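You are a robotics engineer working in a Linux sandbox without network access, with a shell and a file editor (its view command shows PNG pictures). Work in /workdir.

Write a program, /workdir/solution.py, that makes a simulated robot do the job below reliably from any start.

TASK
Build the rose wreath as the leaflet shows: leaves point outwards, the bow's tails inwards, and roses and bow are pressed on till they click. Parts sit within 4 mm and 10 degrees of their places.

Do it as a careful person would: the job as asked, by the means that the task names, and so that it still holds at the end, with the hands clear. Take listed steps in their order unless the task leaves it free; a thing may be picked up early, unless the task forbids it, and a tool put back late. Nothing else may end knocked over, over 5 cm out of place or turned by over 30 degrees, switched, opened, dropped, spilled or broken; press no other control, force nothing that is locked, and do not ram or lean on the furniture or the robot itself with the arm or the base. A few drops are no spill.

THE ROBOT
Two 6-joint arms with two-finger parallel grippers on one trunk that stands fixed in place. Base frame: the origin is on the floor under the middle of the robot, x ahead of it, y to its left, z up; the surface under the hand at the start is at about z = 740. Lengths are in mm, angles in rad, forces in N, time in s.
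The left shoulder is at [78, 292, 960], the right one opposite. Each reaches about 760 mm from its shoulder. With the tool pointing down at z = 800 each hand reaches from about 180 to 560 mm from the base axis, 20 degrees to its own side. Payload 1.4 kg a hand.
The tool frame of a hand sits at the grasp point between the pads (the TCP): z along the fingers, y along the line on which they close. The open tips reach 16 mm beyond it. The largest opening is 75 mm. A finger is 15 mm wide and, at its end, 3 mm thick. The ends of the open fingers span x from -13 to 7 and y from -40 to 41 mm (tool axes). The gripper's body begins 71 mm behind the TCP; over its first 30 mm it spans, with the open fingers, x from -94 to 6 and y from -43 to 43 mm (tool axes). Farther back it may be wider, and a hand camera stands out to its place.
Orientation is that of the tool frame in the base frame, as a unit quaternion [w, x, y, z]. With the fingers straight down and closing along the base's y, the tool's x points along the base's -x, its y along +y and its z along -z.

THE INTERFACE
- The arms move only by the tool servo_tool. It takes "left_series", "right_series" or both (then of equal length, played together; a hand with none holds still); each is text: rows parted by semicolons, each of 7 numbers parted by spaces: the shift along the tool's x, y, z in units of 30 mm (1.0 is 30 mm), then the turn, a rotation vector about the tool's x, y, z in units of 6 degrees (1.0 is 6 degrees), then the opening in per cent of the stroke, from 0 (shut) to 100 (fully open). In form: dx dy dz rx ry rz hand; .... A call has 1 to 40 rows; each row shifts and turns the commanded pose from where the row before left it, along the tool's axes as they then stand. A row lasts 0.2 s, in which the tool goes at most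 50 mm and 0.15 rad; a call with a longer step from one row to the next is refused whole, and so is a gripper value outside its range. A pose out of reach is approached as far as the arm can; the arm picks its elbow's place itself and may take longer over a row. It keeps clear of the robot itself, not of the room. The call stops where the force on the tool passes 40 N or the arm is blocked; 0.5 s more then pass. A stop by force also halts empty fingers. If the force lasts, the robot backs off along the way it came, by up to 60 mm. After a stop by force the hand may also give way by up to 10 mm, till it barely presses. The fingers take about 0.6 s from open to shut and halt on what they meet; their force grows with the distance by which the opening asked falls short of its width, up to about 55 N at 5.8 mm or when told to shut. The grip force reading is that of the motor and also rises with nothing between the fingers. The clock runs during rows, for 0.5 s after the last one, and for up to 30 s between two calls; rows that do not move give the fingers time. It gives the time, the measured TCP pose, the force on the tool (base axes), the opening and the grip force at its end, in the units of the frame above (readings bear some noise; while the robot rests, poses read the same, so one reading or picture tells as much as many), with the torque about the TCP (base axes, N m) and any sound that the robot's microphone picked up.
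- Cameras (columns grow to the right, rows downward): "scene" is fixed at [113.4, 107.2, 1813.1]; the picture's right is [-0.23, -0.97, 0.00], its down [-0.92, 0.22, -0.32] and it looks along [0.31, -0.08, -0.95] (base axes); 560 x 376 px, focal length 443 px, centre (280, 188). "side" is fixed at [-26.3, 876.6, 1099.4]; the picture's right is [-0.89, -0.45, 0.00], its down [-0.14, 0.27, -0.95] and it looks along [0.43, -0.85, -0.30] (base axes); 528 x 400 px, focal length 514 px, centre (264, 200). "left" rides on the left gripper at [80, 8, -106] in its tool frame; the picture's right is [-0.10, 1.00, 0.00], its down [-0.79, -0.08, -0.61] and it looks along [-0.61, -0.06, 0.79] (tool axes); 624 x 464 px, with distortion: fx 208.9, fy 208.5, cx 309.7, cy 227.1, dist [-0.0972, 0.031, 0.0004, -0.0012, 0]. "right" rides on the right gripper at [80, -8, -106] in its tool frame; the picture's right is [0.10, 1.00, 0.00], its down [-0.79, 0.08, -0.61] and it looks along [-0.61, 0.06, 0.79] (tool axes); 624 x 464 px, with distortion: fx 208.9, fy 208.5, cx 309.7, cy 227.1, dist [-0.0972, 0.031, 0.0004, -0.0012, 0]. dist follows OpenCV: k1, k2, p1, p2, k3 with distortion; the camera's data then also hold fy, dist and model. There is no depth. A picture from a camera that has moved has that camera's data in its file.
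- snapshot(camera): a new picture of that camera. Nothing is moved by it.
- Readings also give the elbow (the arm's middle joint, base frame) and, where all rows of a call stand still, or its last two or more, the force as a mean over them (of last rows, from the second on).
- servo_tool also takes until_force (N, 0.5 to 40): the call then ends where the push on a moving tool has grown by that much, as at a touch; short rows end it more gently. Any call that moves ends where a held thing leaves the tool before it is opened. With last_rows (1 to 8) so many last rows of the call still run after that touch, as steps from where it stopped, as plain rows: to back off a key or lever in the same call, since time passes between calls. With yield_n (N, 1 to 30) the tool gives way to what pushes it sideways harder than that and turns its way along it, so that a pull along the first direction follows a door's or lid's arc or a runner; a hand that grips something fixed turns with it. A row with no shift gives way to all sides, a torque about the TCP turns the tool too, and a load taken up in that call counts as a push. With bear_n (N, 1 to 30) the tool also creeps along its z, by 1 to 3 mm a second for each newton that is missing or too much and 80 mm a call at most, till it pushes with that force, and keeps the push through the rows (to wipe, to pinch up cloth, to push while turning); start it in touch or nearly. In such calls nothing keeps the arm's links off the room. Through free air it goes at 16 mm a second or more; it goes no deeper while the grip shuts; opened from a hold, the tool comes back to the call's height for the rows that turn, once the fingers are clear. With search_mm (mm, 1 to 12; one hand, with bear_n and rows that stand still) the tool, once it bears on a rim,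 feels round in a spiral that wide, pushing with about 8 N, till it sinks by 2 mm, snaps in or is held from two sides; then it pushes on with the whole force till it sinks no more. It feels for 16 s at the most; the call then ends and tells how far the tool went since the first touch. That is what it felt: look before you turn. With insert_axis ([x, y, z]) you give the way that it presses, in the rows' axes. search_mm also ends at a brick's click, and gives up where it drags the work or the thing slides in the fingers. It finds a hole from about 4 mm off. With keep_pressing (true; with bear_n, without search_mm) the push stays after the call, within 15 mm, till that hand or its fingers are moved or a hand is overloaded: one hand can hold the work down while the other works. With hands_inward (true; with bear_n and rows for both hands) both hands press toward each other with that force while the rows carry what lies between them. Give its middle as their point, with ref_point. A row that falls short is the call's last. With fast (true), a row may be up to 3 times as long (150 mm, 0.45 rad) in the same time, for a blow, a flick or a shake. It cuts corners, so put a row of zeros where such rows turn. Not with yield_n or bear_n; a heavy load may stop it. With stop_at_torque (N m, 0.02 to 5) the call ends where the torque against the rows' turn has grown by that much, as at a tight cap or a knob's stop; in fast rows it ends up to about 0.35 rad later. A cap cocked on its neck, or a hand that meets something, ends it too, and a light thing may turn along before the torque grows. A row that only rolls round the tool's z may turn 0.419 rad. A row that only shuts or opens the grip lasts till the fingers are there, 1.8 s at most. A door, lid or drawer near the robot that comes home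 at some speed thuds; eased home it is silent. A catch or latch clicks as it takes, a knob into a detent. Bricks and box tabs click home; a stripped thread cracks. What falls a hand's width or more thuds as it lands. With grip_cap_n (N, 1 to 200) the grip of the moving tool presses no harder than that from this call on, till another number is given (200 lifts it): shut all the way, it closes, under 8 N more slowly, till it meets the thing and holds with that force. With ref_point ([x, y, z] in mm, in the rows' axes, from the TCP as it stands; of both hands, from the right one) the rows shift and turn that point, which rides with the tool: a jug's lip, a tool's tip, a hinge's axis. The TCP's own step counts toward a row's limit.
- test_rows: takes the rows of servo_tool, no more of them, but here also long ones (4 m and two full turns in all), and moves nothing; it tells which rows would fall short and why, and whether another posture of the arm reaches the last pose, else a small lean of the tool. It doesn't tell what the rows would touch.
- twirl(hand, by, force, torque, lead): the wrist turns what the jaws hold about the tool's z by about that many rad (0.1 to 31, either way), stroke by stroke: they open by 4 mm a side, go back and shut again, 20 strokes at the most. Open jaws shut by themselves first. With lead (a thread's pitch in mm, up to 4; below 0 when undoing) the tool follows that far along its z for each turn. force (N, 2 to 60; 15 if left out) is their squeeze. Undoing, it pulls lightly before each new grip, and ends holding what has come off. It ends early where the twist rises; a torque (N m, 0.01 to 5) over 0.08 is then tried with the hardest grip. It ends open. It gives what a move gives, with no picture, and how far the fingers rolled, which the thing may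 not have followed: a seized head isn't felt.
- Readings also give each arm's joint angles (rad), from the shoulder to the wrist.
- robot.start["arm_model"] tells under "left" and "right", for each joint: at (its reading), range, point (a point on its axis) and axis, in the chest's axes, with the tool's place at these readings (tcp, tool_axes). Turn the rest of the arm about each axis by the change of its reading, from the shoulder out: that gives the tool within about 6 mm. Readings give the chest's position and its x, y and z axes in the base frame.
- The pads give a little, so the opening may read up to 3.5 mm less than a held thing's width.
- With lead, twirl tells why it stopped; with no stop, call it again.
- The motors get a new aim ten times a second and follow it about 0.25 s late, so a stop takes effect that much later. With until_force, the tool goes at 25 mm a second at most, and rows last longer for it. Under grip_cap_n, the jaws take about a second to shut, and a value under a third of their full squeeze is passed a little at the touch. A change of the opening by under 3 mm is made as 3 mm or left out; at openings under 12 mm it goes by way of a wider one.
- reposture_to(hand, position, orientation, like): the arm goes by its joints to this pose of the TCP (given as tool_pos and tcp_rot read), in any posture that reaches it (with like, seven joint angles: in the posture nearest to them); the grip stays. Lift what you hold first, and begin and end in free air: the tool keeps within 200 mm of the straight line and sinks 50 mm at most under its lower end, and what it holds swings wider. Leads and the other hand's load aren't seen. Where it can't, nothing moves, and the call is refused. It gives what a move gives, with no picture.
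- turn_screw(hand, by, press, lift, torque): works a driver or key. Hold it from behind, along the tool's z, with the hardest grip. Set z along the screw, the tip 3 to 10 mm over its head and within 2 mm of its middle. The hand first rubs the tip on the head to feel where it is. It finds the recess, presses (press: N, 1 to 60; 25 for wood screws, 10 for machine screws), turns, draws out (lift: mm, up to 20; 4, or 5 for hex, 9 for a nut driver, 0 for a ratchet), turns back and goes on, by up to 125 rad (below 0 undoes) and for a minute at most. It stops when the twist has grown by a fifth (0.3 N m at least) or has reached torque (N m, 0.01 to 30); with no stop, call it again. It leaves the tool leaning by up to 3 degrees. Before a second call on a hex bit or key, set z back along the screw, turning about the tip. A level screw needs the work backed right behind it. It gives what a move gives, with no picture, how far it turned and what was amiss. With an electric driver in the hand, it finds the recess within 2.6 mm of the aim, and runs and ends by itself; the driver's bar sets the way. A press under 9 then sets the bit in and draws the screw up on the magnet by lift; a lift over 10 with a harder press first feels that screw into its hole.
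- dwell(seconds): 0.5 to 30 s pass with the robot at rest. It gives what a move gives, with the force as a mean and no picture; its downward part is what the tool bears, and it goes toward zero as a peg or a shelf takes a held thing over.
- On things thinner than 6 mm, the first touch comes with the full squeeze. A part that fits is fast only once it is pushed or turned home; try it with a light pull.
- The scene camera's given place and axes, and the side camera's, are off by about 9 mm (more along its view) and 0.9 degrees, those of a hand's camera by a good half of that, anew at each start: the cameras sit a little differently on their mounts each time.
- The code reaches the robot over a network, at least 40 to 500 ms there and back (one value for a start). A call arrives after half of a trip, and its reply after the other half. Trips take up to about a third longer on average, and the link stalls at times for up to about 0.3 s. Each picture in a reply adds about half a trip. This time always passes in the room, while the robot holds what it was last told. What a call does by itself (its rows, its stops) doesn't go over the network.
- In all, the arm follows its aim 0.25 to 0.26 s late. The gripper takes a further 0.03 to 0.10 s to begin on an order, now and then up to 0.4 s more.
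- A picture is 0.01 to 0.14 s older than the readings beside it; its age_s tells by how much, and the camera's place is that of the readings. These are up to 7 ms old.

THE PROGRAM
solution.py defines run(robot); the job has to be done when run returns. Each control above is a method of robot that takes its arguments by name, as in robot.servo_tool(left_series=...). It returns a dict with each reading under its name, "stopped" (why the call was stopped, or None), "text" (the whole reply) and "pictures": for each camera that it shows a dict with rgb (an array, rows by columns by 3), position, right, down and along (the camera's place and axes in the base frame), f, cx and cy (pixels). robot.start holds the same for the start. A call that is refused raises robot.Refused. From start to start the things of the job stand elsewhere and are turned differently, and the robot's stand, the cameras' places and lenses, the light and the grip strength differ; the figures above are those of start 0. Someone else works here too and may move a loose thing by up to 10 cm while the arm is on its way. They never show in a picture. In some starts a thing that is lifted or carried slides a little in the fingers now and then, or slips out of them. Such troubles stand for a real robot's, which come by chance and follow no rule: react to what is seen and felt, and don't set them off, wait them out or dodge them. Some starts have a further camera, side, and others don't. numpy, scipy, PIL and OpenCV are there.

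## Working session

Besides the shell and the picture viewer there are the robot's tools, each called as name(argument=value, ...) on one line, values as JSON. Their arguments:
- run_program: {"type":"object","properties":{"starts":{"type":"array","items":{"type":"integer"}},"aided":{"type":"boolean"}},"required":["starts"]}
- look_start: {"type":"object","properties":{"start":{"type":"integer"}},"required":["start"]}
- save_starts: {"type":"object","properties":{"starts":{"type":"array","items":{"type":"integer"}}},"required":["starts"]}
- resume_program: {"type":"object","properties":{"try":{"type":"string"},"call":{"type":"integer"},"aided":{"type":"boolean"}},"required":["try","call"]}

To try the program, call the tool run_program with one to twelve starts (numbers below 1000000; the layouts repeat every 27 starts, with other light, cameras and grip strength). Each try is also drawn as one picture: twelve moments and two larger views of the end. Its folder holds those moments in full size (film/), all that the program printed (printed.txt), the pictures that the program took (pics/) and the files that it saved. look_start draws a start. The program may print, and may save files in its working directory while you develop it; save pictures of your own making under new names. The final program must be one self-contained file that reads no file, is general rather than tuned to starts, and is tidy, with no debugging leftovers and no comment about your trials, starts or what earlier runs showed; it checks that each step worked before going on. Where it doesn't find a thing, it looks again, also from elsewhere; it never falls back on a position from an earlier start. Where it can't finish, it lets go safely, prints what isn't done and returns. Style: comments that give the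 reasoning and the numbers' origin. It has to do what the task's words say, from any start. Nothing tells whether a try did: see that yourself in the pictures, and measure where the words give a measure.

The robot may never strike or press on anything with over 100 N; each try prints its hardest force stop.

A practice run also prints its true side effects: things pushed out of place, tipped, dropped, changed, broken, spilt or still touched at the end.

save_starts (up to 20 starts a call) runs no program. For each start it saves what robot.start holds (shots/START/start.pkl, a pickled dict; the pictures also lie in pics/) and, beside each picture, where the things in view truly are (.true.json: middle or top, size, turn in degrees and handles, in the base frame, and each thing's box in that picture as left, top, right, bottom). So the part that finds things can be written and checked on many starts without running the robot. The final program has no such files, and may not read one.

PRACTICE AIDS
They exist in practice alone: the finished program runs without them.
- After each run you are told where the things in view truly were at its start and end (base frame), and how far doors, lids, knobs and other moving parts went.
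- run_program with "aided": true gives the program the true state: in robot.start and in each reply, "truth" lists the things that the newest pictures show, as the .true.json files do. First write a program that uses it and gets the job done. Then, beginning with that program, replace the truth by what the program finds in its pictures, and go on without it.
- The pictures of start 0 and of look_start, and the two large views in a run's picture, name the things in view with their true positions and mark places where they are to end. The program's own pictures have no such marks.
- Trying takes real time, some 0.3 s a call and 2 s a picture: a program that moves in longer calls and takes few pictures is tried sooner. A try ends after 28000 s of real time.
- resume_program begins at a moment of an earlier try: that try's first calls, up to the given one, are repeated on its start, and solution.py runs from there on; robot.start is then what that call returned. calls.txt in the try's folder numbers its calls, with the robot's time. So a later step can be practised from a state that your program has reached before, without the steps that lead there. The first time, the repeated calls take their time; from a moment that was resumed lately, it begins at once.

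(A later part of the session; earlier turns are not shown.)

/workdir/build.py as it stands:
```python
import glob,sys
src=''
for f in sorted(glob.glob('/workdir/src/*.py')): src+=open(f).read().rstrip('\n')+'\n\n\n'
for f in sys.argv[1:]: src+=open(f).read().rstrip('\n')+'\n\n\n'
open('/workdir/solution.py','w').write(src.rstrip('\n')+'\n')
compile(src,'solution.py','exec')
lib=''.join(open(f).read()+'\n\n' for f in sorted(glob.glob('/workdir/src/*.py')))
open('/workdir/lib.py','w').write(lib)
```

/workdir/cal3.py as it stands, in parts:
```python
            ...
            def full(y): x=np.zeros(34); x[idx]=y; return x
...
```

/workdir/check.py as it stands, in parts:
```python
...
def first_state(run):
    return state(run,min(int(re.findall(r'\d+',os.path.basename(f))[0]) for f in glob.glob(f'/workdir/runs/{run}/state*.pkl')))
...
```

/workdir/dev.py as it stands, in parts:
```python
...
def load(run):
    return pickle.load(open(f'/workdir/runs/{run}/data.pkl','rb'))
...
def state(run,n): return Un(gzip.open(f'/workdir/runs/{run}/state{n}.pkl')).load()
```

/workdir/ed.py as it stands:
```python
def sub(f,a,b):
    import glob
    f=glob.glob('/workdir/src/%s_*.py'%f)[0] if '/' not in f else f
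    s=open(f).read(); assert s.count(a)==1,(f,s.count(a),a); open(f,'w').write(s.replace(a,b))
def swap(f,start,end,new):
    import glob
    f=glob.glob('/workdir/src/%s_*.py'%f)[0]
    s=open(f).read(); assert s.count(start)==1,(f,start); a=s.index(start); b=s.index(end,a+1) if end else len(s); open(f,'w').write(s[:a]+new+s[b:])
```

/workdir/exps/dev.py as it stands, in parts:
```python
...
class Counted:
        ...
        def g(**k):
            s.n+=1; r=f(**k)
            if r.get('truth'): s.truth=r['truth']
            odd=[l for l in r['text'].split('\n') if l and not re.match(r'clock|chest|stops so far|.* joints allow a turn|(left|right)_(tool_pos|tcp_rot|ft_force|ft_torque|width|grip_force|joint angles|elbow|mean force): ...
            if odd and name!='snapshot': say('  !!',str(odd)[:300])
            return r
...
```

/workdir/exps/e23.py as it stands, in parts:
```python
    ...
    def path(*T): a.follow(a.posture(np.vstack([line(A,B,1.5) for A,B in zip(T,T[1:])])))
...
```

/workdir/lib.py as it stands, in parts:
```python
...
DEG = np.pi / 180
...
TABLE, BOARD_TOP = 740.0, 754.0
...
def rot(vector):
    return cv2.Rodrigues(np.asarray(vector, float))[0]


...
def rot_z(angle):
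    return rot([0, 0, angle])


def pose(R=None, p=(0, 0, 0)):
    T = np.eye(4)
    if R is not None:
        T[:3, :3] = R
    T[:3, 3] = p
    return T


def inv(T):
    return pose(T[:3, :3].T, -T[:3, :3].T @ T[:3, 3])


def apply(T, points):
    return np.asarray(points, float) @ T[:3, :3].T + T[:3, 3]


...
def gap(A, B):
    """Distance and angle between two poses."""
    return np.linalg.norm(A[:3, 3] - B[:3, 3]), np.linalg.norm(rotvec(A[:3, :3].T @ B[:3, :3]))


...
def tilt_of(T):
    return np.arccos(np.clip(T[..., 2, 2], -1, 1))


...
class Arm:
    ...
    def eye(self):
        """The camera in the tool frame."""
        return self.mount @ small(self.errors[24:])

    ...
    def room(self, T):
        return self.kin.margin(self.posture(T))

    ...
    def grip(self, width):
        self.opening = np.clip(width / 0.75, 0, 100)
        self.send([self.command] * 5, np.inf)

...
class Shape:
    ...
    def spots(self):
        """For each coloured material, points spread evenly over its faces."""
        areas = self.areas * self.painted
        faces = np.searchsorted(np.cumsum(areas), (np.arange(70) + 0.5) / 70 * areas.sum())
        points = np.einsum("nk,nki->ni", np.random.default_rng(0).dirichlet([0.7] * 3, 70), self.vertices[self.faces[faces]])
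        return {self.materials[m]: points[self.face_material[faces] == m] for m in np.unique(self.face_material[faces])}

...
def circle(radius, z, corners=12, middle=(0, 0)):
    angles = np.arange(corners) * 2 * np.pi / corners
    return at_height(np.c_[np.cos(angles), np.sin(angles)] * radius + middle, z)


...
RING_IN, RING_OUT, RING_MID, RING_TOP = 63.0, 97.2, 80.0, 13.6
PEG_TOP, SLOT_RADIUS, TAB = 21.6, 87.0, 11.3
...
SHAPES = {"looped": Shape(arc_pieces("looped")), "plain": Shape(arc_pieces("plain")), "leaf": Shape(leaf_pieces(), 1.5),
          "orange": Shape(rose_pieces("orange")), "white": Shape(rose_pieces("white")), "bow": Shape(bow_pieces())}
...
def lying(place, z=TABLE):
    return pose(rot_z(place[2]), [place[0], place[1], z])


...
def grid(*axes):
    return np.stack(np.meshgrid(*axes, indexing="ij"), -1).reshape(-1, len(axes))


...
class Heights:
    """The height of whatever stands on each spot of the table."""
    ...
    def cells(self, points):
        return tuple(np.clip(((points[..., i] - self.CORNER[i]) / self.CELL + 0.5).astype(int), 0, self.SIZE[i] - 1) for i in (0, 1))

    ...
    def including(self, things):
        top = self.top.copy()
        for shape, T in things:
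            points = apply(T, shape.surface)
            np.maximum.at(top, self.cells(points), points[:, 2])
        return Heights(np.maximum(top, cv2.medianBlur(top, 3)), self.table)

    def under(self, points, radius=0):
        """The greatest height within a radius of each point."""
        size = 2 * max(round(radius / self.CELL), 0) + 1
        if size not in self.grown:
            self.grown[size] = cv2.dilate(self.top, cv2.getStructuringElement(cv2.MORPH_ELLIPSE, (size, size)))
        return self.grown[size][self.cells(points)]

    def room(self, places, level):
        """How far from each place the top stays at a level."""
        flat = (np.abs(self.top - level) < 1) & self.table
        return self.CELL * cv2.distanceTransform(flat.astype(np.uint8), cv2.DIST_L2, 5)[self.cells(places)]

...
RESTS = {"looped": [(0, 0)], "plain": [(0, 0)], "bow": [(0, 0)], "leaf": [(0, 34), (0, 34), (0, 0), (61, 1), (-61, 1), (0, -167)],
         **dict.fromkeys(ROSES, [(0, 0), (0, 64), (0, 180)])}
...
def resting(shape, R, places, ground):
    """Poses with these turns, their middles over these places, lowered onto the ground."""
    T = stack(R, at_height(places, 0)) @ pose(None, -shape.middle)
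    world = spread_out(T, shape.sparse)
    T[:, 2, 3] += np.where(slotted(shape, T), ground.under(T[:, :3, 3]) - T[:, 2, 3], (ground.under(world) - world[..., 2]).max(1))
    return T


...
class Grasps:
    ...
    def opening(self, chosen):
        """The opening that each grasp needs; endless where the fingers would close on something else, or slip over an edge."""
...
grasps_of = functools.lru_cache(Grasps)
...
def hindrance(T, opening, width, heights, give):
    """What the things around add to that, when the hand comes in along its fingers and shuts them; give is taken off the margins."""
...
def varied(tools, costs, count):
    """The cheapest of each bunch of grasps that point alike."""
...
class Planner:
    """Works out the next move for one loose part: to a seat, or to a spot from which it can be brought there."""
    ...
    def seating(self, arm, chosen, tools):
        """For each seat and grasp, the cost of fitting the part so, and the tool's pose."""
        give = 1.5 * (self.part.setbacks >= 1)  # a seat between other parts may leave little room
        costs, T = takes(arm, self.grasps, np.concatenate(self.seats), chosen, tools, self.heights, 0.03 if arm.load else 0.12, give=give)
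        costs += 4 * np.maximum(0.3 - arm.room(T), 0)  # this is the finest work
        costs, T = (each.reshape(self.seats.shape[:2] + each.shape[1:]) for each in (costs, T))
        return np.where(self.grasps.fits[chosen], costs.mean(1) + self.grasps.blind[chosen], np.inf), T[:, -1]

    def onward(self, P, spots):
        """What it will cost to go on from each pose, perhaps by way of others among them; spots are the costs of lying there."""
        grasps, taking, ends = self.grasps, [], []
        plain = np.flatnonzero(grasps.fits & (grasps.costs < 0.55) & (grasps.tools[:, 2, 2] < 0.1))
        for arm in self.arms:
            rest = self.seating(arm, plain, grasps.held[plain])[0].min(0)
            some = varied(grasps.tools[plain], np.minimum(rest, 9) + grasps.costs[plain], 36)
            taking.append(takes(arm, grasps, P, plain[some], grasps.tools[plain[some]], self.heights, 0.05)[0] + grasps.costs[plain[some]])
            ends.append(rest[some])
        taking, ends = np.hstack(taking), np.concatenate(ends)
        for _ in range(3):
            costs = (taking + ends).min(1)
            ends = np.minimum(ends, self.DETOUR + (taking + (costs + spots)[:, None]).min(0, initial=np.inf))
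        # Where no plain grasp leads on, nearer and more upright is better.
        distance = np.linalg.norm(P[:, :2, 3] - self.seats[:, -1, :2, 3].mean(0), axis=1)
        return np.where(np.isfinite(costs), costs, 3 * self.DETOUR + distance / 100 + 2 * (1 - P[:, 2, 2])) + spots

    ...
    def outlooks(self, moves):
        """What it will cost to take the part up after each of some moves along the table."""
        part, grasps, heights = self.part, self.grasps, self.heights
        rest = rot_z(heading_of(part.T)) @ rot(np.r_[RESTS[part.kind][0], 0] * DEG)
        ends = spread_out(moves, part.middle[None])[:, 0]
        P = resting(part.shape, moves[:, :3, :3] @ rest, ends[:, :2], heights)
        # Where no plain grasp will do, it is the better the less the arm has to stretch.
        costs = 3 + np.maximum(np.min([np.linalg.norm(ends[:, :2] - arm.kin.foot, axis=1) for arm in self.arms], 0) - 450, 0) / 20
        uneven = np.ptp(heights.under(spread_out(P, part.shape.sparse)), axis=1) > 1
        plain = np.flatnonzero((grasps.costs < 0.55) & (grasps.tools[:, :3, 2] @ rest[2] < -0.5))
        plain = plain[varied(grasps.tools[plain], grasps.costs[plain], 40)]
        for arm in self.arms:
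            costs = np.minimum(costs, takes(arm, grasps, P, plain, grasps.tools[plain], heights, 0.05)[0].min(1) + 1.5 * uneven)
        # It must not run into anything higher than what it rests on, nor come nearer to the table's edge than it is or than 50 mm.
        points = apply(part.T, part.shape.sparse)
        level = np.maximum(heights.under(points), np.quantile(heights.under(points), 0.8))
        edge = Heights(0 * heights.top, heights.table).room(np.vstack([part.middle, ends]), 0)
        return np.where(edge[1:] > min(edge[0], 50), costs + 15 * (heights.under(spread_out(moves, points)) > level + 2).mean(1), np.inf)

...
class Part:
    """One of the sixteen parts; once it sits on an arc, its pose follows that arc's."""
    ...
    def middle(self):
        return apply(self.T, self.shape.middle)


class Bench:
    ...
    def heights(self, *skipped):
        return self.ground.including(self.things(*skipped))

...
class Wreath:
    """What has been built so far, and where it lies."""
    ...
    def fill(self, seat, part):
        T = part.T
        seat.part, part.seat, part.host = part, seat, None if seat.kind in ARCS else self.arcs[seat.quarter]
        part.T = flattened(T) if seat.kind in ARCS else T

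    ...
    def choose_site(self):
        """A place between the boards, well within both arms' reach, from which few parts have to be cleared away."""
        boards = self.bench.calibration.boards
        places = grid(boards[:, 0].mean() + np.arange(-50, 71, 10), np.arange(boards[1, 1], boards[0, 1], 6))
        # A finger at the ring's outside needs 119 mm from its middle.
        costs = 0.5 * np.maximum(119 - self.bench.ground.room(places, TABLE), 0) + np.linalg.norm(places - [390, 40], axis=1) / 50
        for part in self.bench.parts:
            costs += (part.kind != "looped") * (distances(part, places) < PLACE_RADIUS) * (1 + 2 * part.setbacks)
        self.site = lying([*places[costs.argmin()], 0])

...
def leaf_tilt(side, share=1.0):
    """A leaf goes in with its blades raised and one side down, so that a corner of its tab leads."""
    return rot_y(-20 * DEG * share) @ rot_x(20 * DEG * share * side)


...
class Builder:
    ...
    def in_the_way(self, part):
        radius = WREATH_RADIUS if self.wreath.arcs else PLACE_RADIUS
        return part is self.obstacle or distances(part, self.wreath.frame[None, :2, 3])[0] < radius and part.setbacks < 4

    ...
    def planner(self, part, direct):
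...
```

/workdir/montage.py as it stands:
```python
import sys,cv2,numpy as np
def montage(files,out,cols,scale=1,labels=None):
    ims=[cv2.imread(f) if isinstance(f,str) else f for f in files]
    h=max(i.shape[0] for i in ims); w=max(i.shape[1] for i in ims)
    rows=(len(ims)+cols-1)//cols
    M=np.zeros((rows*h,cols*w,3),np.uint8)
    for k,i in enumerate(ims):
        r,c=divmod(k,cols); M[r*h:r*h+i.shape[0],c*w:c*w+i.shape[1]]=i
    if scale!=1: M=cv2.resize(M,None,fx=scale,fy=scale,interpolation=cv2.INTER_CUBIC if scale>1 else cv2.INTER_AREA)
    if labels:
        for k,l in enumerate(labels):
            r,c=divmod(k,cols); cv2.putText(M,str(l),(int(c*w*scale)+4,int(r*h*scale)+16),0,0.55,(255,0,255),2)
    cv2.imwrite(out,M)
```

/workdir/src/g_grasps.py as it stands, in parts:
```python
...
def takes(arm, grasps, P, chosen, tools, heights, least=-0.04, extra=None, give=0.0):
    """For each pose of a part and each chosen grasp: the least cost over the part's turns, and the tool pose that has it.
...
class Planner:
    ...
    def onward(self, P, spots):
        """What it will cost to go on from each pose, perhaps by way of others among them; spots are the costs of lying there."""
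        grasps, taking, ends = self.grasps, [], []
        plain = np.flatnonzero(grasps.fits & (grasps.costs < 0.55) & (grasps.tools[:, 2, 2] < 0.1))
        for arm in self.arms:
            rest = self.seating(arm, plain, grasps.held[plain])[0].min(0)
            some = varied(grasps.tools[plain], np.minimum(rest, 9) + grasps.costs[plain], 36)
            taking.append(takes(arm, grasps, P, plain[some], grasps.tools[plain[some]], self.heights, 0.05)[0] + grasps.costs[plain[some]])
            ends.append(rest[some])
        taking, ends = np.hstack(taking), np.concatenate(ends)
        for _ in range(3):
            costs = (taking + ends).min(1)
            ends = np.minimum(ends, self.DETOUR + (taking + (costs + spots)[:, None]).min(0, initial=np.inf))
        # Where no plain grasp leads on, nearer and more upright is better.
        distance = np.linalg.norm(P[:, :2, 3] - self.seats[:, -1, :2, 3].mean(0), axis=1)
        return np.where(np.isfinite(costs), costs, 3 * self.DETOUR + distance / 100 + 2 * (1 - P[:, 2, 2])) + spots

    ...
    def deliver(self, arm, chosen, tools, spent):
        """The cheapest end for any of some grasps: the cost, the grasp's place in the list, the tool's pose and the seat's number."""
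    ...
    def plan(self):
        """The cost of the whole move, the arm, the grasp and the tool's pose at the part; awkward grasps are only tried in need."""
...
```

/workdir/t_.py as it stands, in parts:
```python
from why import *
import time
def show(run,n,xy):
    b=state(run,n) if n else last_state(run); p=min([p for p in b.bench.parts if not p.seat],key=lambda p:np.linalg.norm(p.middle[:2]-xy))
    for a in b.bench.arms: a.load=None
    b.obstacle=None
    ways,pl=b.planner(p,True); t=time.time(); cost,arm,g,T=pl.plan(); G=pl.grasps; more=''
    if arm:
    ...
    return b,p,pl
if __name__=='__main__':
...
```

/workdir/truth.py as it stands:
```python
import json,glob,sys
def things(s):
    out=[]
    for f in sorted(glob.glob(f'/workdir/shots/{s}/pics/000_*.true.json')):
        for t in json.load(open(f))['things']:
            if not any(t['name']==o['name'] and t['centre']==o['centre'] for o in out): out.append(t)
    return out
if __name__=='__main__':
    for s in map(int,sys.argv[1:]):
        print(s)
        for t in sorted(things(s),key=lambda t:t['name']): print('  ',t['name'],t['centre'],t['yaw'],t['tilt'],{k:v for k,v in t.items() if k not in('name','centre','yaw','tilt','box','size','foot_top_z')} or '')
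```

```bash
cd /workdir && export OMP_NUM_THREADS=1 && cat > tmp/t3.py <<'E'
import sys; sys.path.insert(0,'/workdir')
from t_ import *
b=state('051_start7',1021)
for a in b.bench.arms: a.load=None
print('table x from',np.flatnonzero(b.bench.ground.table.any(1))[[0,-1]]*2+60)
def seatcost(kind,site):
    p=Part(kind,np.eye(4)); g=grasps_of(kind)
    ring=[(SHAPES['plain'],lying([*site,k*np.pi/2])) for k in range(4)]
    H=Heights().including(ring if kind!='plain' else [])
    S=[]
    for th in np.arange(0,360,20)*DEG:
        T=lying([*site,th])@(pose(None,[87 if kind=='leaf' else 80,0,RING_TOP]) if kind!='plain' else np.eye(4))
        if kind=='leaf':
            for side in (-1,1): S.append([T@pose(leaf_tilt(side))@inv(pose(None,[0,0,-TAB])),T])
        else: S.append([T])
    pl=Planner(b.bench.arms,p,np.array(S),True,H,H,np.zeros((0,3)))
    plain=np.flatnonzero(g.fits&(g.costs<0.3)&(g.tools[:,2,2]<-0.3))
    plain=plain[varied(g.tools[plain],g.costs[plain],40)]
    c=np.array([(pl.seating(a,plain,g.held[plain])[0]+g.costs[plain]).min(1) for a in b.bench.arms])
    if kind=='leaf': c=c.reshape(2,-1,2).min(2)
    return c
for kind in ('leaf','plain','orange','bow'):
  print(kind,'worst-of-best | share of seats <1 for left/right')
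  for x in range(290,471,30):
    print(x,' | '.join('%4.1f %3.0f/%3.0f'%(min(c.min(0).max(),9),100*(c[0]<1).mean(),100*(c[1]<1).mean()) for c in (seatcost(kind,[x,y]) for y in (0,40,80,120))))
E
python3 tmp/t3.py; python3 - <<'E'
import sys; sys.path.insert(0,'/workdir')
from check import *
for r in sorted(glob.glob('/workdir/runs/04[89]*')+glob.glob('/workdir/runs/05[01]*')):
    try:
        b=first_state(os.path.basename(r)); print(os.path.basename(r), b.bench.calibration.boards[:,:2].round().tolist(), np.flatnonzero(b.bench.ground.table.any(1))[[0,-1]]*2+60)
    except Exception as e: print(r,e)
E
```

```text
table x from [290 878]
leaf worst-of-best | share of seats <1 for left/right
290  9.0  78/ 78 |  9.0  78/ 72 |  9.0  89/ 72 |  9.0  89/ 67
320  0.3  94/ 94 |  0.3  94/ 89 |  0.5  94/ 89 |  0.3 100/ 67
350  0.3  94/ 94 |  0.3  94/ 94 |  0.3 100/ 89 |  0.4 100/ 44
380  0.5 100/100 |  0.4 100/100 |  0.3 100/ 78 |  0.2 100/ 44
410  0.5 100/100 |  0.5 100/ 94 |  0.5 100/ 44 |  0.3 100/ 33
440  0.7 100/100 |  0.6 100/ 56 |  0.5 100/ 39 |  0.5 100/ 33
470  9.0  56/ 61 |  1.0 100/ 39 |  0.6 100/ 39 |  0.5 100/ 33
plain worst-of-best | share of seats <1 for left/right
290  9.0   0/  0 |  9.0   0/  0 |  9.0   0/  0 |  9.0   0/  0
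320  9.0   0/  0 |  9.0   0/  0 |  9.0   0/  0 |  9.0   0/  0
350  9.0   0/  0 |  9.0   0/  0 |  9.0   0/  0 |  9.0   0/  0
380  9.0   0/  0 |  9.0   0/  0 |  9.0   0/  0 |  9.0   0/  0
410  9.0   0/  0 |  9.0   0/  0 |  9.0   0/  0 |  9.0   0/  0
440  9.0   0/  0 |  9.0   0/  0 |  9.0   0/  0 |  9.0   0/  0
470  9.0   0/  0 |  9.0   0/  0 |  9.0   0/  0 |  9.0   0/  0
orange worst-of-best | share of seats <1 for left/right
290  0.9 100/100 |  0.9 100/100 |  0.9 100/ 94 |  0.9 100/ 89
320  0.1 100/100 |  0.1 100/100 |  0.1 100/100 |  0.1 100/100
350  0.1 100/100 |  0.1 100/100 |  0.1 100/100 |  0.1 100/100
380  0.1 100/100 |  0.1 100/100 |  0.1 100/100 |  0.1 100/100
410  0.3 100/100 |  0.3 100/100 |  0.2 100/100 |  0.1 100/ 94
440  0.3 100/100 |  0.3 100/100 |  0.4 100/ 94 |  0.3 100/ 94
470  0.4 100/100 |  0.5 100/ 94 |  0.4 100/ 94 |  0.3 100/ 83
bow worst-of-best | share of seats <1 for left/right
290  9.0  56/ 56 |  9.0  56/ 50 |  9.0  56/ 50 |  9.0  56/ 50
320  9.0  61/ 61 |  9.0  67/ 61 |  9.0  67/ 61 |  9.0  67/ 61
350  9.0  61/ 61 |  9.0  61/ 61 |  9.0  67/ 61 |  9.0  67/ 56
380  9.0  67/ 67 |  9.0  67/ 67 |  9.0  67/ 67 |  9.0  67/ 39
410  9.0  67/ 67 |  9.0  67/ 67 |  9.0  67/ 39 |  9.0  67/ 22
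440  9.0  67/ 67 |  9.0  67/ 67 |  9.0  67/ 28 |  9.0  67/ 17
470  9.0  67/ 67 |  9.0  67/ 28 |  9.0  67/ 22 |  9.0  67/ 17
048_start1 [[476.0, 376.0], [478.0, -224.0]] [270 958]
048_start3 [[439.0, 260.0], [420.0, -323.0]] [210 958]
048_start5 [[451.0, 384.0], [439.0, -213.0]] [240 958]
/workdir/runs/048_start7 min() iterable argument is empty
048_start9 [[407.0, 271.0], [428.0, -312.0]] [200 958]
049_start10 [[370.0, 336.0], [377.0, -215.0]] [ 60 958]
049_start2 [[481.0, 385.0], [486.0, -206.0]] [180 958]
049_start4 [[528.0, 291.0], [524.0, -313.0]] [190 958]
049_start6 [[491.0, 434.0], [478.0, -167.0]] [180 958]
049_start7 [[516.0, 360.0], [493.0, -224.0]] [270 958]
049_start8 [[382.0, 207.0], [392.0, -310.0]] [160 958]
050_start10 [[370.0, 336.0], [377.0, -216.0]] [180 738]
050_start2 [[482.0, 384.0], [487.0, -206.0]] [270 848]
050_start21 [[483.0, 465.0], [476.0, -128.0]] [260 848]
050_start4 [[527.0, 291.0], [524.0, -312.0]] [320 888]
050_start6 [[490.0, 435.0], [478.0, -167.0]] [270 858]
050_start7 [[516.0, 360.0], [495.0, -223.0]] [290 878]
051_start10 [[370.0, 336.0], [377.0, -216.0]] [180 738]
051_start2 [[482.0, 385.0], [487.0, -207.0]] [270 848]
051_start3 [[438.0, 259.0], [420.0, -323.0]] [210 798]
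051_start4 [[528.0, 291.0], [524.0, -312.0]] [320 888]
051_start5 [[451.0, 383.0], [439.0, -213.0]] [240 818]
051_start7 [[517.0, 360.0], [496.0, -223.0]] [290 878]
```

```bash
cd /workdir && export OMP_NUM_THREADS=1 && cat > tmp/e.py <<'E'
from ed import *
sub('g','''        grasps, taking, ends = self.grasps, [], []
        plain = np.flatnonzero(grasps.fits & (grasps.costs < 0.55) & (grasps.tools[:, 2, 2] < 0.1))
''','''        grasps, taking, ends, plain = self.grasps, [], [], self.plain(P[0, :3, :3])
''')
sub('g','''    def onward(self, P, spots):''','''    def plain(self, R):
        """The plain grasps that a bare top allows, when the part lies on it with this turn."""
        grasps, bare = self.grasps, Heights()
        T = resting(self.part.shape, R[None], np.array([[500.0, 0]]), bare) @ grasps.tools
        chosen = np.flatnonzero((grasps.costs < 0.55) & (T[:, 2, 2] < -0.6))
        return chosen[np.isfinite(hindrance(T[chosen], grasps.opening(chosen), grasps.widths[chosen], bare, 0))]

    def onward(self, P, spots):''')
sub('g','''        plain = np.flatnonzero((grasps.costs < 0.55) & (grasps.tools[:, :3, 2] @ rest[2] < -0.5))
''','''        plain = self.plain(rest)
''')
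sub('i','''        places = grid(boards[:, 0].mean() + np.arange(-50, 71, 10), np.arange(boards[1, 1], boards[0, 1], 6))
        # A finger at the ring's outside needs 119 mm from its middle.
        costs = 0.5 * np.maximum(119 - self.bench.ground.room(places, TABLE), 0) + np.linalg.norm(places - [390, 40], axis=1) / 50
''','''        places = grid(np.arange(350, boards[:, 0].mean() + 70, 6), np.arange(boards[1, 1], boards[0, 1], 6))
        # An arm serves all seats well from up to 440 mm, and not at all from 500 mm; a finger at the ring's outside needs 119 mm.
        stretches = np.sort(np.maximum(cdist(places, [arm.kin.foot for arm in self.bench.arms]) - 430, 0), 1)
        costs = stretches @ [0.2, 0.04] + 0.5 * np.maximum(119 - self.bench.ground.room(places, TABLE), 0)
''')
E
python3 -c "import sys; sys.path.insert(0,'.'); exec(open('tmp/e.py').read())"; python3 build.py exps/dev.py exps/x.py; cat > tmp/t4.py <<'E'
import sys; sys.path.insert(0,'/workdir')
from t_ import *
ims=[]
for r in ['051_start7','051_start4','051_start2','051_start5','051_start3','051_start10','050_start6','050_start21']:
    b=first_state(r); b.wreath=Wreath(b.bench); b.wreath.choose_site(); s=b.wreath.site[:2,3]
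    print(r,s.round(),[round(np.linalg.norm(s-a.kin.foot)) for a in b.bench.arms],'room',b.bench.ground.room(s[None],TABLE).round(),'clear',[p.kind for p in b.bench.parts if p.kind!='looped' and b.in_the_way(p)])
    H=b.bench.heights(); xy=np.array([520,0])-(np.indices((300,480)).transpose(1,2,0)-[150,240])*2.5
    im=cv2.applyColorMap(np.clip((H.under(xy)-740)*6+20,0,255).astype(np.uint8),cv2.COLORMAP_TURBO); im[~b.bench.ground.table[H.cells(xy)]]//=2
    c=((np.array([520,0])-s)/2.5+[150,240]).astype(int); cv2.circle(im,(int(c[1]),int(c[0])),39,(255,255,255),1); ims.append(im)
montage(ims,'tmp/a.png',3)
E
python3 tmp/t4.py
```

```text
051_start7 [410.  53.] [428, 497] room [122.] clear ['bow', 'orange', 'white', 'leaf']
051_start4 [440. -42.] [512, 459] room [122.] clear ['white', 'leaf']
051_start2 [392.  27.] [429, 466] room [120.] clear ['orange', 'white', 'leaf']
051_start5 [368.  39.] [404, 458] room [130.] clear ['bow', 'white', 'leaf']
051_start3 [350. -17.] [430, 405] room [142.] clear ['bow', 'white', 'white', 'leaf']
051_start10 [350.  36.] [392, 444] room [136.] clear ['orange', 'white']
050_start6 [392. 103.] [386, 522] room [124.] clear ['plain', 'orange', 'white', 'leaf']
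050_start21 [380. 112.] [371, 522] room [122.] clear ['white', 'leaf']
```

View /workdir/tmp/a.png

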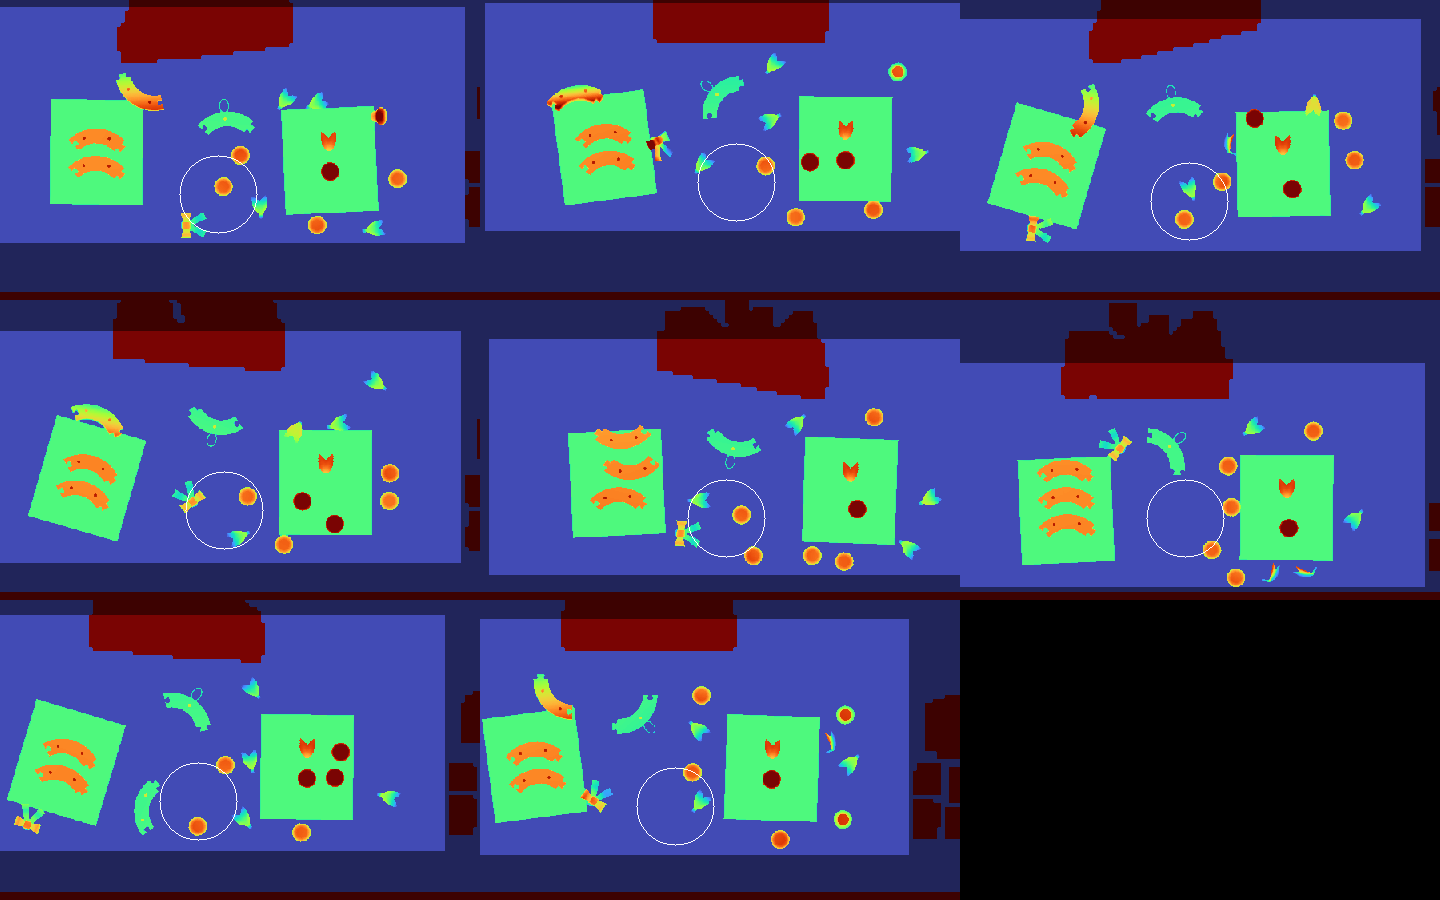

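View /workdir/start0/pics/000_scene.png

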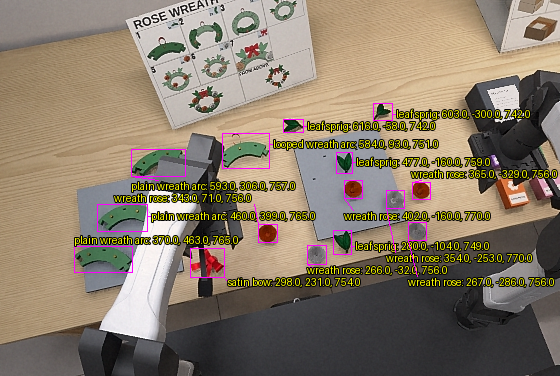

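```bash
cd /workdir && export OMP_NUM_THREADS=1 && python3 - <<'E'
import json
d=json.load(open('/workdir/shots/0/pics/000_scene.true.json')); print(d.keys()); print({k:v for k,v in d.items() if k!='things'}); print(d['things'][0])
E
python3 t_.py
```

```text
dict_keys(['time_s', 'things'])
{'time_s': 0.0}
{'name': 'looped wreath arc', 'centre': [584.0, 93.0, 751.0], 'size': [139.0, 88.0, 22.0], 'yaw': -84.0, 'tilt': 0, 'foot_top_z': [740.0, 762.0], 'box': [222, 133, 269, 168]}
051_start7 1021 leaf [ 557. -234.  757.] T34 yaw -59 seats [0, 1, 3] spots 14 11.9 (1.0s) right g1/2.1 lean 49 -> None [444. 283. 768.] yaw 78 tilt 38
051_start7 1049 leaf [ 557. -235.  759.] T34 yaw -59 seats [0, 1, 3] spots 14 11.9 (0.7s) right g1/2.1 lean 49 -> None [444. 283. 768.] yaw 78 tilt 38
051_start7 1164 leaf [378. -49. 742.] T34 yaw 5 seats [0, 1, 3] spots 14 5.4 (0.7s) left g0/0.2 lean 4 -> None [518. 283. 764.] yaw 90 tilt 34
051_start7 1280 leaf [ 689. -130.  746.] T34 yaw -150 seats [0, 3] spots 14 16.6 (0.6s) right g0/0.6 lean 49 -> None [695. -69. 750.] yaw 180 tilt 34
051_start5 0 leaf [ 586. -100.  755.] T167 yaw 62 seats [1] spots 14 inf (0.3s) l g1 10/0/0 ; l g2 133/0/0 ; l g4 1/0/0 ; r g0 109/0/0 ; r g1 448/0/0 ; r g2 765/0/2 6.6Traceback (most recent call last):
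  File "/workdir/t_.py", line 13, in <module>
    for a in (('051_start7',1021,[556,-234]),('051_start7',1049,[556,-234]),('051_start7',1164,[378,-49]),('051_start7',1280,[688,-129]),('051_start5',0,[577,-96]),('051_start4',0,[735,-133])): show(*a)
                                                                                                                                                                                                  ~~~~^^^^
  File "/workdir/t_.py", line 7, in show
    ways,pl=b.planner(p,True); t=time.time(); cost,arm,g,T=pl.plan(); G=pl.grasps; more=''
                                                           ~~~~~~~^^
  File "/workdir/lib.py", line 1586, in plan
    cost, i, _, _ = self.deliver(arm, numbers, grasps.held[numbers], spent)
                    ~~~~~~~~~~~~^^^^^^^^^^^^^^^^^^^^^^^^^^^^^^^^^^^^^^^^^^^
  File "/workdir/lib.py", line 1564, in deliver
    if best[0] > spent.min() + self.DETOUR + 0.5 and len(self.releases[1]):
                                                         ^^^^^^^^^^^^^
    val = self.func(instance)
  File "/workdir/lib.py", line 1548, in releases
    R, spots, onward = R[flat], spots[flat], self.onward(P[flat], spots[flat, 2])
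                                             ~~~~~~~~~~~^^^^^^^^^^^^^^^^^^^^^^^^^
  File "/workdir/lib.py", line 1523, in onward
    rest = self.seating(arm, plain, grasps.held[plain])[0].min(0)
           ~~~~~~~~~~~~^^^^^^^^^^^^^^^^^^^^^^^^^^^^^^^^
  File "/workdir/lib.py", line 1508, in seating
    costs += 4 * np.maximum(0.3 - arm.room(T), 0)  # this is the finest work
                                  ~~~~~~~~^^^
  File "/workdir/lib.py", line 279, in room
    return self.kin.margin(self.posture(T))
                           ~~~~~~~~~~~~^^^
  File "/workdir/lib.py", line 276, in posture
    return q - self.bend(np.reshape(q, (-1, 6))[-1], np.zeros(6))
                         ~~~~~~~~~~~~~~~~~~~~~~^^^^
IndexError: index -1 is out of bounds for axis 0 with size 0
```

```bash
cd /workdir && export OMP_NUM_THREADS=1 && cat > tmp/e.py <<'E'
from ed import *
swap('g','    def onward(self, P, spots):','        # Where no plain grasp leads on','''    def onward(self, P, spots, plain):
        """What it will cost to go on from each pose, perhaps by way of others among them; spots are the costs of lying there."""
        grasps, taking, ends = self.grasps, [np.full((len(P), 1), np.inf)], [[np.inf]]
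        for arm in self.arms if len(plain) else ():
            rest = self.seating(arm, plain, grasps.held[plain])[0].min(0)
            some = varied(grasps.tools[plain], np.minimum(rest, 9) + grasps.costs[plain], 36)
            taking.append(takes(arm, grasps, P, plain[some], grasps.tools[plain[some]], self.heights, 0.05)[0] + grasps.costs[plain[some]])
            ends.append(rest[some])
        taking, ends = np.hstack(taking), np.concatenate(ends)
        for _ in range(3):
            costs = (taking + ends).min(1)
            ends = np.minimum(ends, self.DETOUR + (taking + (costs + spots)[:, None]).min(0, initial=np.inf))
''')
sub('g','self.onward(P[flat], spots[flat, 2])','self.onward(P[flat], spots[flat, 2], self.plain(rest))')
E
python3 -c "import sys; sys.path.insert(0,'.'); exec(open('tmp/e.py').read())"; python3 build.py exps/dev.py exps/x.py; grep -n "Where no plain grasp leads" -B3 -A4 src/g_grasps.py; cat > tmp/t5.py <<'E'
import sys; sys.path.insert(0,'/workdir')
from t_ import *
# kinematic dry run of turning a part that lies badly, on a table with the ring built
def dry(run,kind,tilt,yaw,xy,quiet=False):
    b=first_state(run); b.wreath=Wreath(b.bench); b.wreath.choose_site(); W=b.wreath
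    for a in b.bench.arms: a.load=None
    arcs=[p for p in b.bench.parts if p.kind=='looped']+[p for p in b.bench.parts if p.kind=='plain']
    for s,p in zip(W.seats[:4],arcs): p.T=W.site@pose(rot_z(s.quarter*np.pi/2)); W.fill(s,p)
    b.bench.parts=[p for p in b.bench.parts if p.seat or not b.in_the_way(p) and np.linalg.norm(p.middle[:2]-xy)>90]
    p=Part(kind,resting(SHAPES[kind],(rot_z(yaw*DEG)@rot(np.r_[tilt,0]*DEG))[None],np.array([xy]),b.bench.ground)[0]); b.bench.parts.append(p); out=''
    for k in range(5):
        ways,pl=b.planner(p,True); cost,arm,g,T=pl.plan(); G=pl.grasps
        if arm is None: out+=' none'; break
        c,_,U,seat=pl.deliver(arm,np.array([g]),G.held[[g]],np.zeros(1)); P=U@inv(G.held[g].astype(float))
        out+=' %s%d/%.1f'%(arm.side[0],G.grip[g],G.costs[g])
        if seat is not None: out+=' seat'; break
        t=min(RESTS[kind][:1]+[t for t in RESTS[kind] if np.hypot(*t)>45],key=lambda t:-(rot(np.r_[t,0]*DEG)[2]@P[2,:3]) if kind=='leaf' else abs(np.hypot(*t)*DEG-tilt_of(P)))
        R0=rot(np.r_[t,0]*DEG)
        if kind=='leaf':
            R=min((rot_z(a)@R0 for a in np.arange(0,360,5)*DEG),key=lambda R:gap(pose(R),P)[1])
        else: R=P[:3,:3] if any(t) else np.eye(3)
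        p.T=resting(p.shape,R[None],apply(P,p.shape.middle)[None,:2],b.bench.ground)[0]; p.setbacks+=.5; out+='>T%.0f(%d,%d)'%(tilt_of(p.T)/DEG,*p.middle[:2])
    return out
if __name__=='__main__':
  for kind,tilt in (('leaf',(0,-167)),('leaf',(61,1)),('orange',(0,180)),('orange',(0,64))):
    for xy in ([450,-420],[590,-60]):
      for yaw in (0,90,180,270): print(kind,tilt,xy,yaw,dry('051_start5',kind,tilt,yaw,np.array(xy)),flush=True)
E
time python3 tmp/t5.py
```

```text
167-        for _ in range(3):
168-            costs = (taking + ends).min(1)
169-            ends = np.minimum(ends, self.DETOUR + (taking + (costs + spots)[:, None]).min(0, initial=np.inf))
170:        # Where no plain grasp leads on, nearer and more upright is better.
171-        distance = np.linalg.norm(P[:, :2, 3] - self.seats[:, -1, :2, 3].mean(0), axis=1)
172-        return np.where(np.isfinite(costs), costs, 3 * self.DETOUR + distance / 100 + 2 * (1 - P[:, 2, 2])) + spots
173-
174-    @functools.cached_property
leaf (0, -167) [450, -420] 0  none
leaf (0, -167) [450, -420] 90  r2/2.6>T61(411,-227) r4/2.0>T34(555,132) l0/0.2 seat
leaf (0, -167) [450, -420] 180  r1/1.6>T34(411,-227) r0/0.2 seat
leaf (0, -167) [450, -420] 270  r2/2.6>T61(411,-227) r3/2.0>T34(315,240) l0/0.2 seat
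leaf (0, -167) [590, -60] 0  l2/6.3>T61(447,324) l4/2.0>T34(555,132) l0/0.2 seat
leaf (0, -167) [590, -60] 90  l1/3.8>T34(447,324) l0/0.2 seat
leaf (0, -167) [590, -60] 180  l1/3.8>T34(447,324) l0/0.2 seat
leaf (0, -167) [590, -60] 270  l2/4.6>T61(447,324) l3/2.0>T34(447,324) l0/0.2 seat
leaf (61, 1) [450, -420] 0  r4/2.0>T34(555,132) l0/0.2 seat
leaf (61, 1) [450, -420] 90  r4/2.0>T34(555,132) l0/0.2 seat
leaf (61, 1) [450, -420] 180  r4/2.0>T34(555,132) l0/0.2 seat
leaf (61, 1) [450, -420] 270  r4/2.0>T34(555,132) l0/0.2 seat
leaf (61, 1) [590, -60] 0  l4/2.0>T34(315,240) l0/0.2 seat
leaf (61, 1) [590, -60] 90  r4/2.0>T34(555,132) l0/0.2 seat
leaf (61, 1) [590, -60] 180  r4/2.0>T34(555,132) l0/0.2 seat
leaf (61, 1) [590, -60] 270  r4/6.0>T34(555,132) l0/0.2 seat
orange (0, 180) [450, -420] 0  r0/0.6>T82(411,-227) r0/0.1 seat
orange (0, 180) [450, -420] 90  r0/0.6>T82(411,-227) r0/0.1 seat
orange (0, 180) [450, -420] 180  r0/0.6>T82(411,-227) r0/0.1 seat
orange (0, 180) [450, -420] 270  r0/0.6>T82(411,-227) r0/0.1 seat
orange (0, 180) [590, -60] 0  l0/0.6>T82(567,96) r0/0.1 seat
orange (0, 180) [590, -60] 90  l0/0.6>T82(567,96) r0/0.1 seat
orange (0, 180) [590, -60] 180  l0/0.6>T82(567,96) r0/0.1 seat
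orange (0, 180) [590, -60] 270  l0/0.6>T82(567,96) r0/0.1 seat
orange (0, 64) [450, -420] 0  r0/0.1 seat
orange (0, 64) [450, -420] 90  r0/0.0 seat
orange (0, 64) [450, -420] 180  r0/0.0 seat
orange (0, 64) [450, -420] 270  r0/0.0 seat
orange (0, 64) [590, -60] 0  r0/0.0>T64(315,240) l0/0.0 seat
orange (0, 64) [590, -60] 90  l0/0.6 seat
orange (0, 64) [590, -60] 180  r0/0.0 seat
orange (0, 64) [590, -60] 270  r0/0.1 seat
real	1m16.567s
user	1m12.522s
sys	0m4.011s
```

```bash
cd /workdir; python3 build.py exps/dev.py exps/x.py; cat log.sh lg.sh
```

```text
# log.sh RUN [grep -E pattern] : log without the routine lines
grep -v -E "^ *[0-9]+ +(find|--- cpu|measure|holds|before|width|held 0|settle)" /workdir/runs/$1/log.txt | grep -E "${2:-.}" | cut -c1-${3:-170} | sed -E 's/  +/ /g'
# lg.sh RUN FROM TO [exclude] [width]
awk -v a=$2 -v b=$3 '$1>=a && $1<=b' /workdir/runs/$1/log.txt | grep -vE "find|cpu|settle|\['stops so far: .'\]|${4:-XXX}" | sed -E 's/  +/ /g' | cut -c1-${5:-170}
```

run_program(starts=[7,4], aided=true)

```text
start 7: the program ran to its end; ended at 2659 s after 1441 calls; force stops 0; side effects: none; picture: runs/055_start7/film.png
truly, at the start (base frame, mm): looped wreath arc middle [593.0, 39.0, 751.0], turned -86.0 degrees; plain wreath arc middle [649.0, 253.0, 762.0], turned 59.0 degrees; plain wreath arc middle [536.0, 359.0, 765.0], turned -91.0 degrees; plain wreath arc middle [468.0, 360.0, 765.0], turned -91.0 degrees; leaf sprig middle [366.0, -46.0, 742.0], turned 6.0 degrees; leaf sprig middle [529.0, -219.0, 759.0], turned 2.0 degrees; leaf sprig middle [311.0, -328.0, 742.0], turned -80.0 degrees; leaf sprig middle [631.0, -110.0, 742.0], turned -38.0 degrees; leaf sprig middle [626.0, -188.0, 742.0], turned -63.0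 degrees; wreath rose middle [496.0, 2.0, 756.0], turned -16.0 degrees; wreath rose middle [591.0, -346.0, 760.0], turned -8.0 degrees; wreath rose middle [454.0, -221.0, 770.0], turned -88.0 degrees; wreath rose middle [320.0, -188.0, 756.0], turned -122.0 degrees; wreath rose middle [435.0, -390.0, 756.0], turned -103.0 degrees; wreath rose middle [418.0, 45.0, 756.0], turned -109.0 degrees; satin bow middle [323.0, 120.0, 754.0], turned 1.0 degrees
truly, at the end (base frame, mm): looped wreath arc middle [482.0, 56.0, 751.0], turned -90.0 degrees; plain wreath arc middle [394.0, -14.0, 751.0], turned -179.0 degrees; plain wreath arc middle [396.0, 126.0, 751.0], turned 1.0 degrees; plain wreath arc middle [325.0, 56.0, 751.0], turned 90.0 degrees; leaf sprig middle [285.0, 54.0, 759.0], turned -180.0 degrees; leaf sprig middle [393.0, 165.0, 759.0], turned 91.0 degrees; leaf sprig middle [492.0, 6.0, 759.0], turned -28.0 degrees; leaf sprig middle [396.0, -53.0, 759.0], turned -89.0 degrees; leaf sprig middle [491.0, 109.0, 759.0], turned 28.0 degrees; wreath rose middle [425.0, 131.0, 770.0], turned -122.0 degrees; wreath rose middle [364.0, -18.0, 770.0], turned 19.0 degrees; wreath rose middle [320.0, 86.0, 770.0], turned -81.0 degrees; wreath rose middle [363.0, 129.0, 770.0], turned -120.0 degrees; wreath rose middle [426.0, -18.0, 770.0], turned 10.0 degrees; wreath rose middle [321.0, 23.0, 770.0], turned -141.0 degrees; satin bow middle [457.0, 56.0, 769.0], turned -88.0 degrees
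Setback: the bow may have been moved
Setback: the bow is not where it was
Setback: no grasp for the leaf
Setback: the leaf is not where it was
Setback: no grasp for the leaf
Setback: the leaf was not gripped well
Setback: the leaf may have been moved
The wreath is built.

start 4: the program ran to its end; ended at 358 s after 130 calls; force stops 0; side effects: none; picture: runs/055_start4/film.png
truly, at the start (base frame, mm): looped wreath arc middle [667.0, 16.0, 751.0], turned -39.0 degrees; plain wreath arc middle [656.0, 368.0, 763.0], turned -77.0 degrees; plain wreath arc middle [559.0, 295.0, 765.0], turned -82.0 degrees; plain wreath arc middle [492.0, 286.0, 765.0], turned -82.0 degrees; leaf sprig middle [488.0, 47.0, 742.0], turned -40.0 degrees; leaf sprig middle [577.0, -310.0, 759.0], turned 0.0 degrees; leaf sprig middle [738.0, -128.0, 742.0], turned -42.0 degrees; leaf sprig middle [520.0, -491.0, 742.0], turned 99.0 degrees; leaf sprig middle [601.0, -123.0, 742.0], turned 117.0 degrees; wreath rose middle [723.0, -438.0, 756.0], turned -149.0 degrees; wreath rose middle [379.0, -382.0, 756.0], turned 110.0 degrees; wreath rose middle [502.0, -310.0, 770.0], turned -90.0 degrees; wreath rose middle [497.0, -221.0, 770.0], turned -116.0 degrees; wreath rose middle [486.0, -111.0, 756.0], turned -132.0 degrees; wreath rose middle [359.0, -187.0, 756.0], turned 6.0 degrees; satin bow middle [529.0, 152.0, 759.0], turned -61.0 degrees
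truly, at the end (base frame, mm): looped wreath arc middle [667.0, 16.0, 751.0], turned -39.0 degrees; plain wreath arc middle [656.0, 368.0, 763.0], turned -77.0 degrees; plain wreath arc middle [559.0, 295.0, 765.0], turned -82.0 degrees; plain wreath arc middle [492.0, 286.0, 765.0], turned -82.0 degrees; leaf sprig middle [462.0, -373.0, 756.0], turned 87.0 degrees; leaf sprig middle [577.0, -310.0, 759.0], turned 0.0 degrees; leaf sprig middle [738.0, -128.0, 742.0], turned -42.0 degrees; leaf sprig middle [520.0, -491.0, 742.0], turned 99.0 degrees; leaf sprig middle [601.0, -123.0, 742.0], turned 117.0 degrees; wreath rose middle [723.0, -438.0, 756.0], turned -149.0 degrees; wreath rose middle [379.0, -382.0, 756.0], turned 110.0 degrees; wreath rose middle [502.0, -310.0, 770.0], turned -90.0 degrees; wreath rose middle [497.0, -221.0, 770.0], turned -116.0 degrees; wreath rose middle [449.0, -265.0, 770.0], turned 119.0 degrees; wreath rose middle [569.0, -239.0, 770.0], turned -10.0 degrees; satin bow middle [529.0, 152.0, 759.0], turned -61.0 degrees
^^
    return umr_minimum(a, axis, None, out, keepdims, initial, where)
ValueError: zero-size array to reduction operation minimum which has no identity
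```

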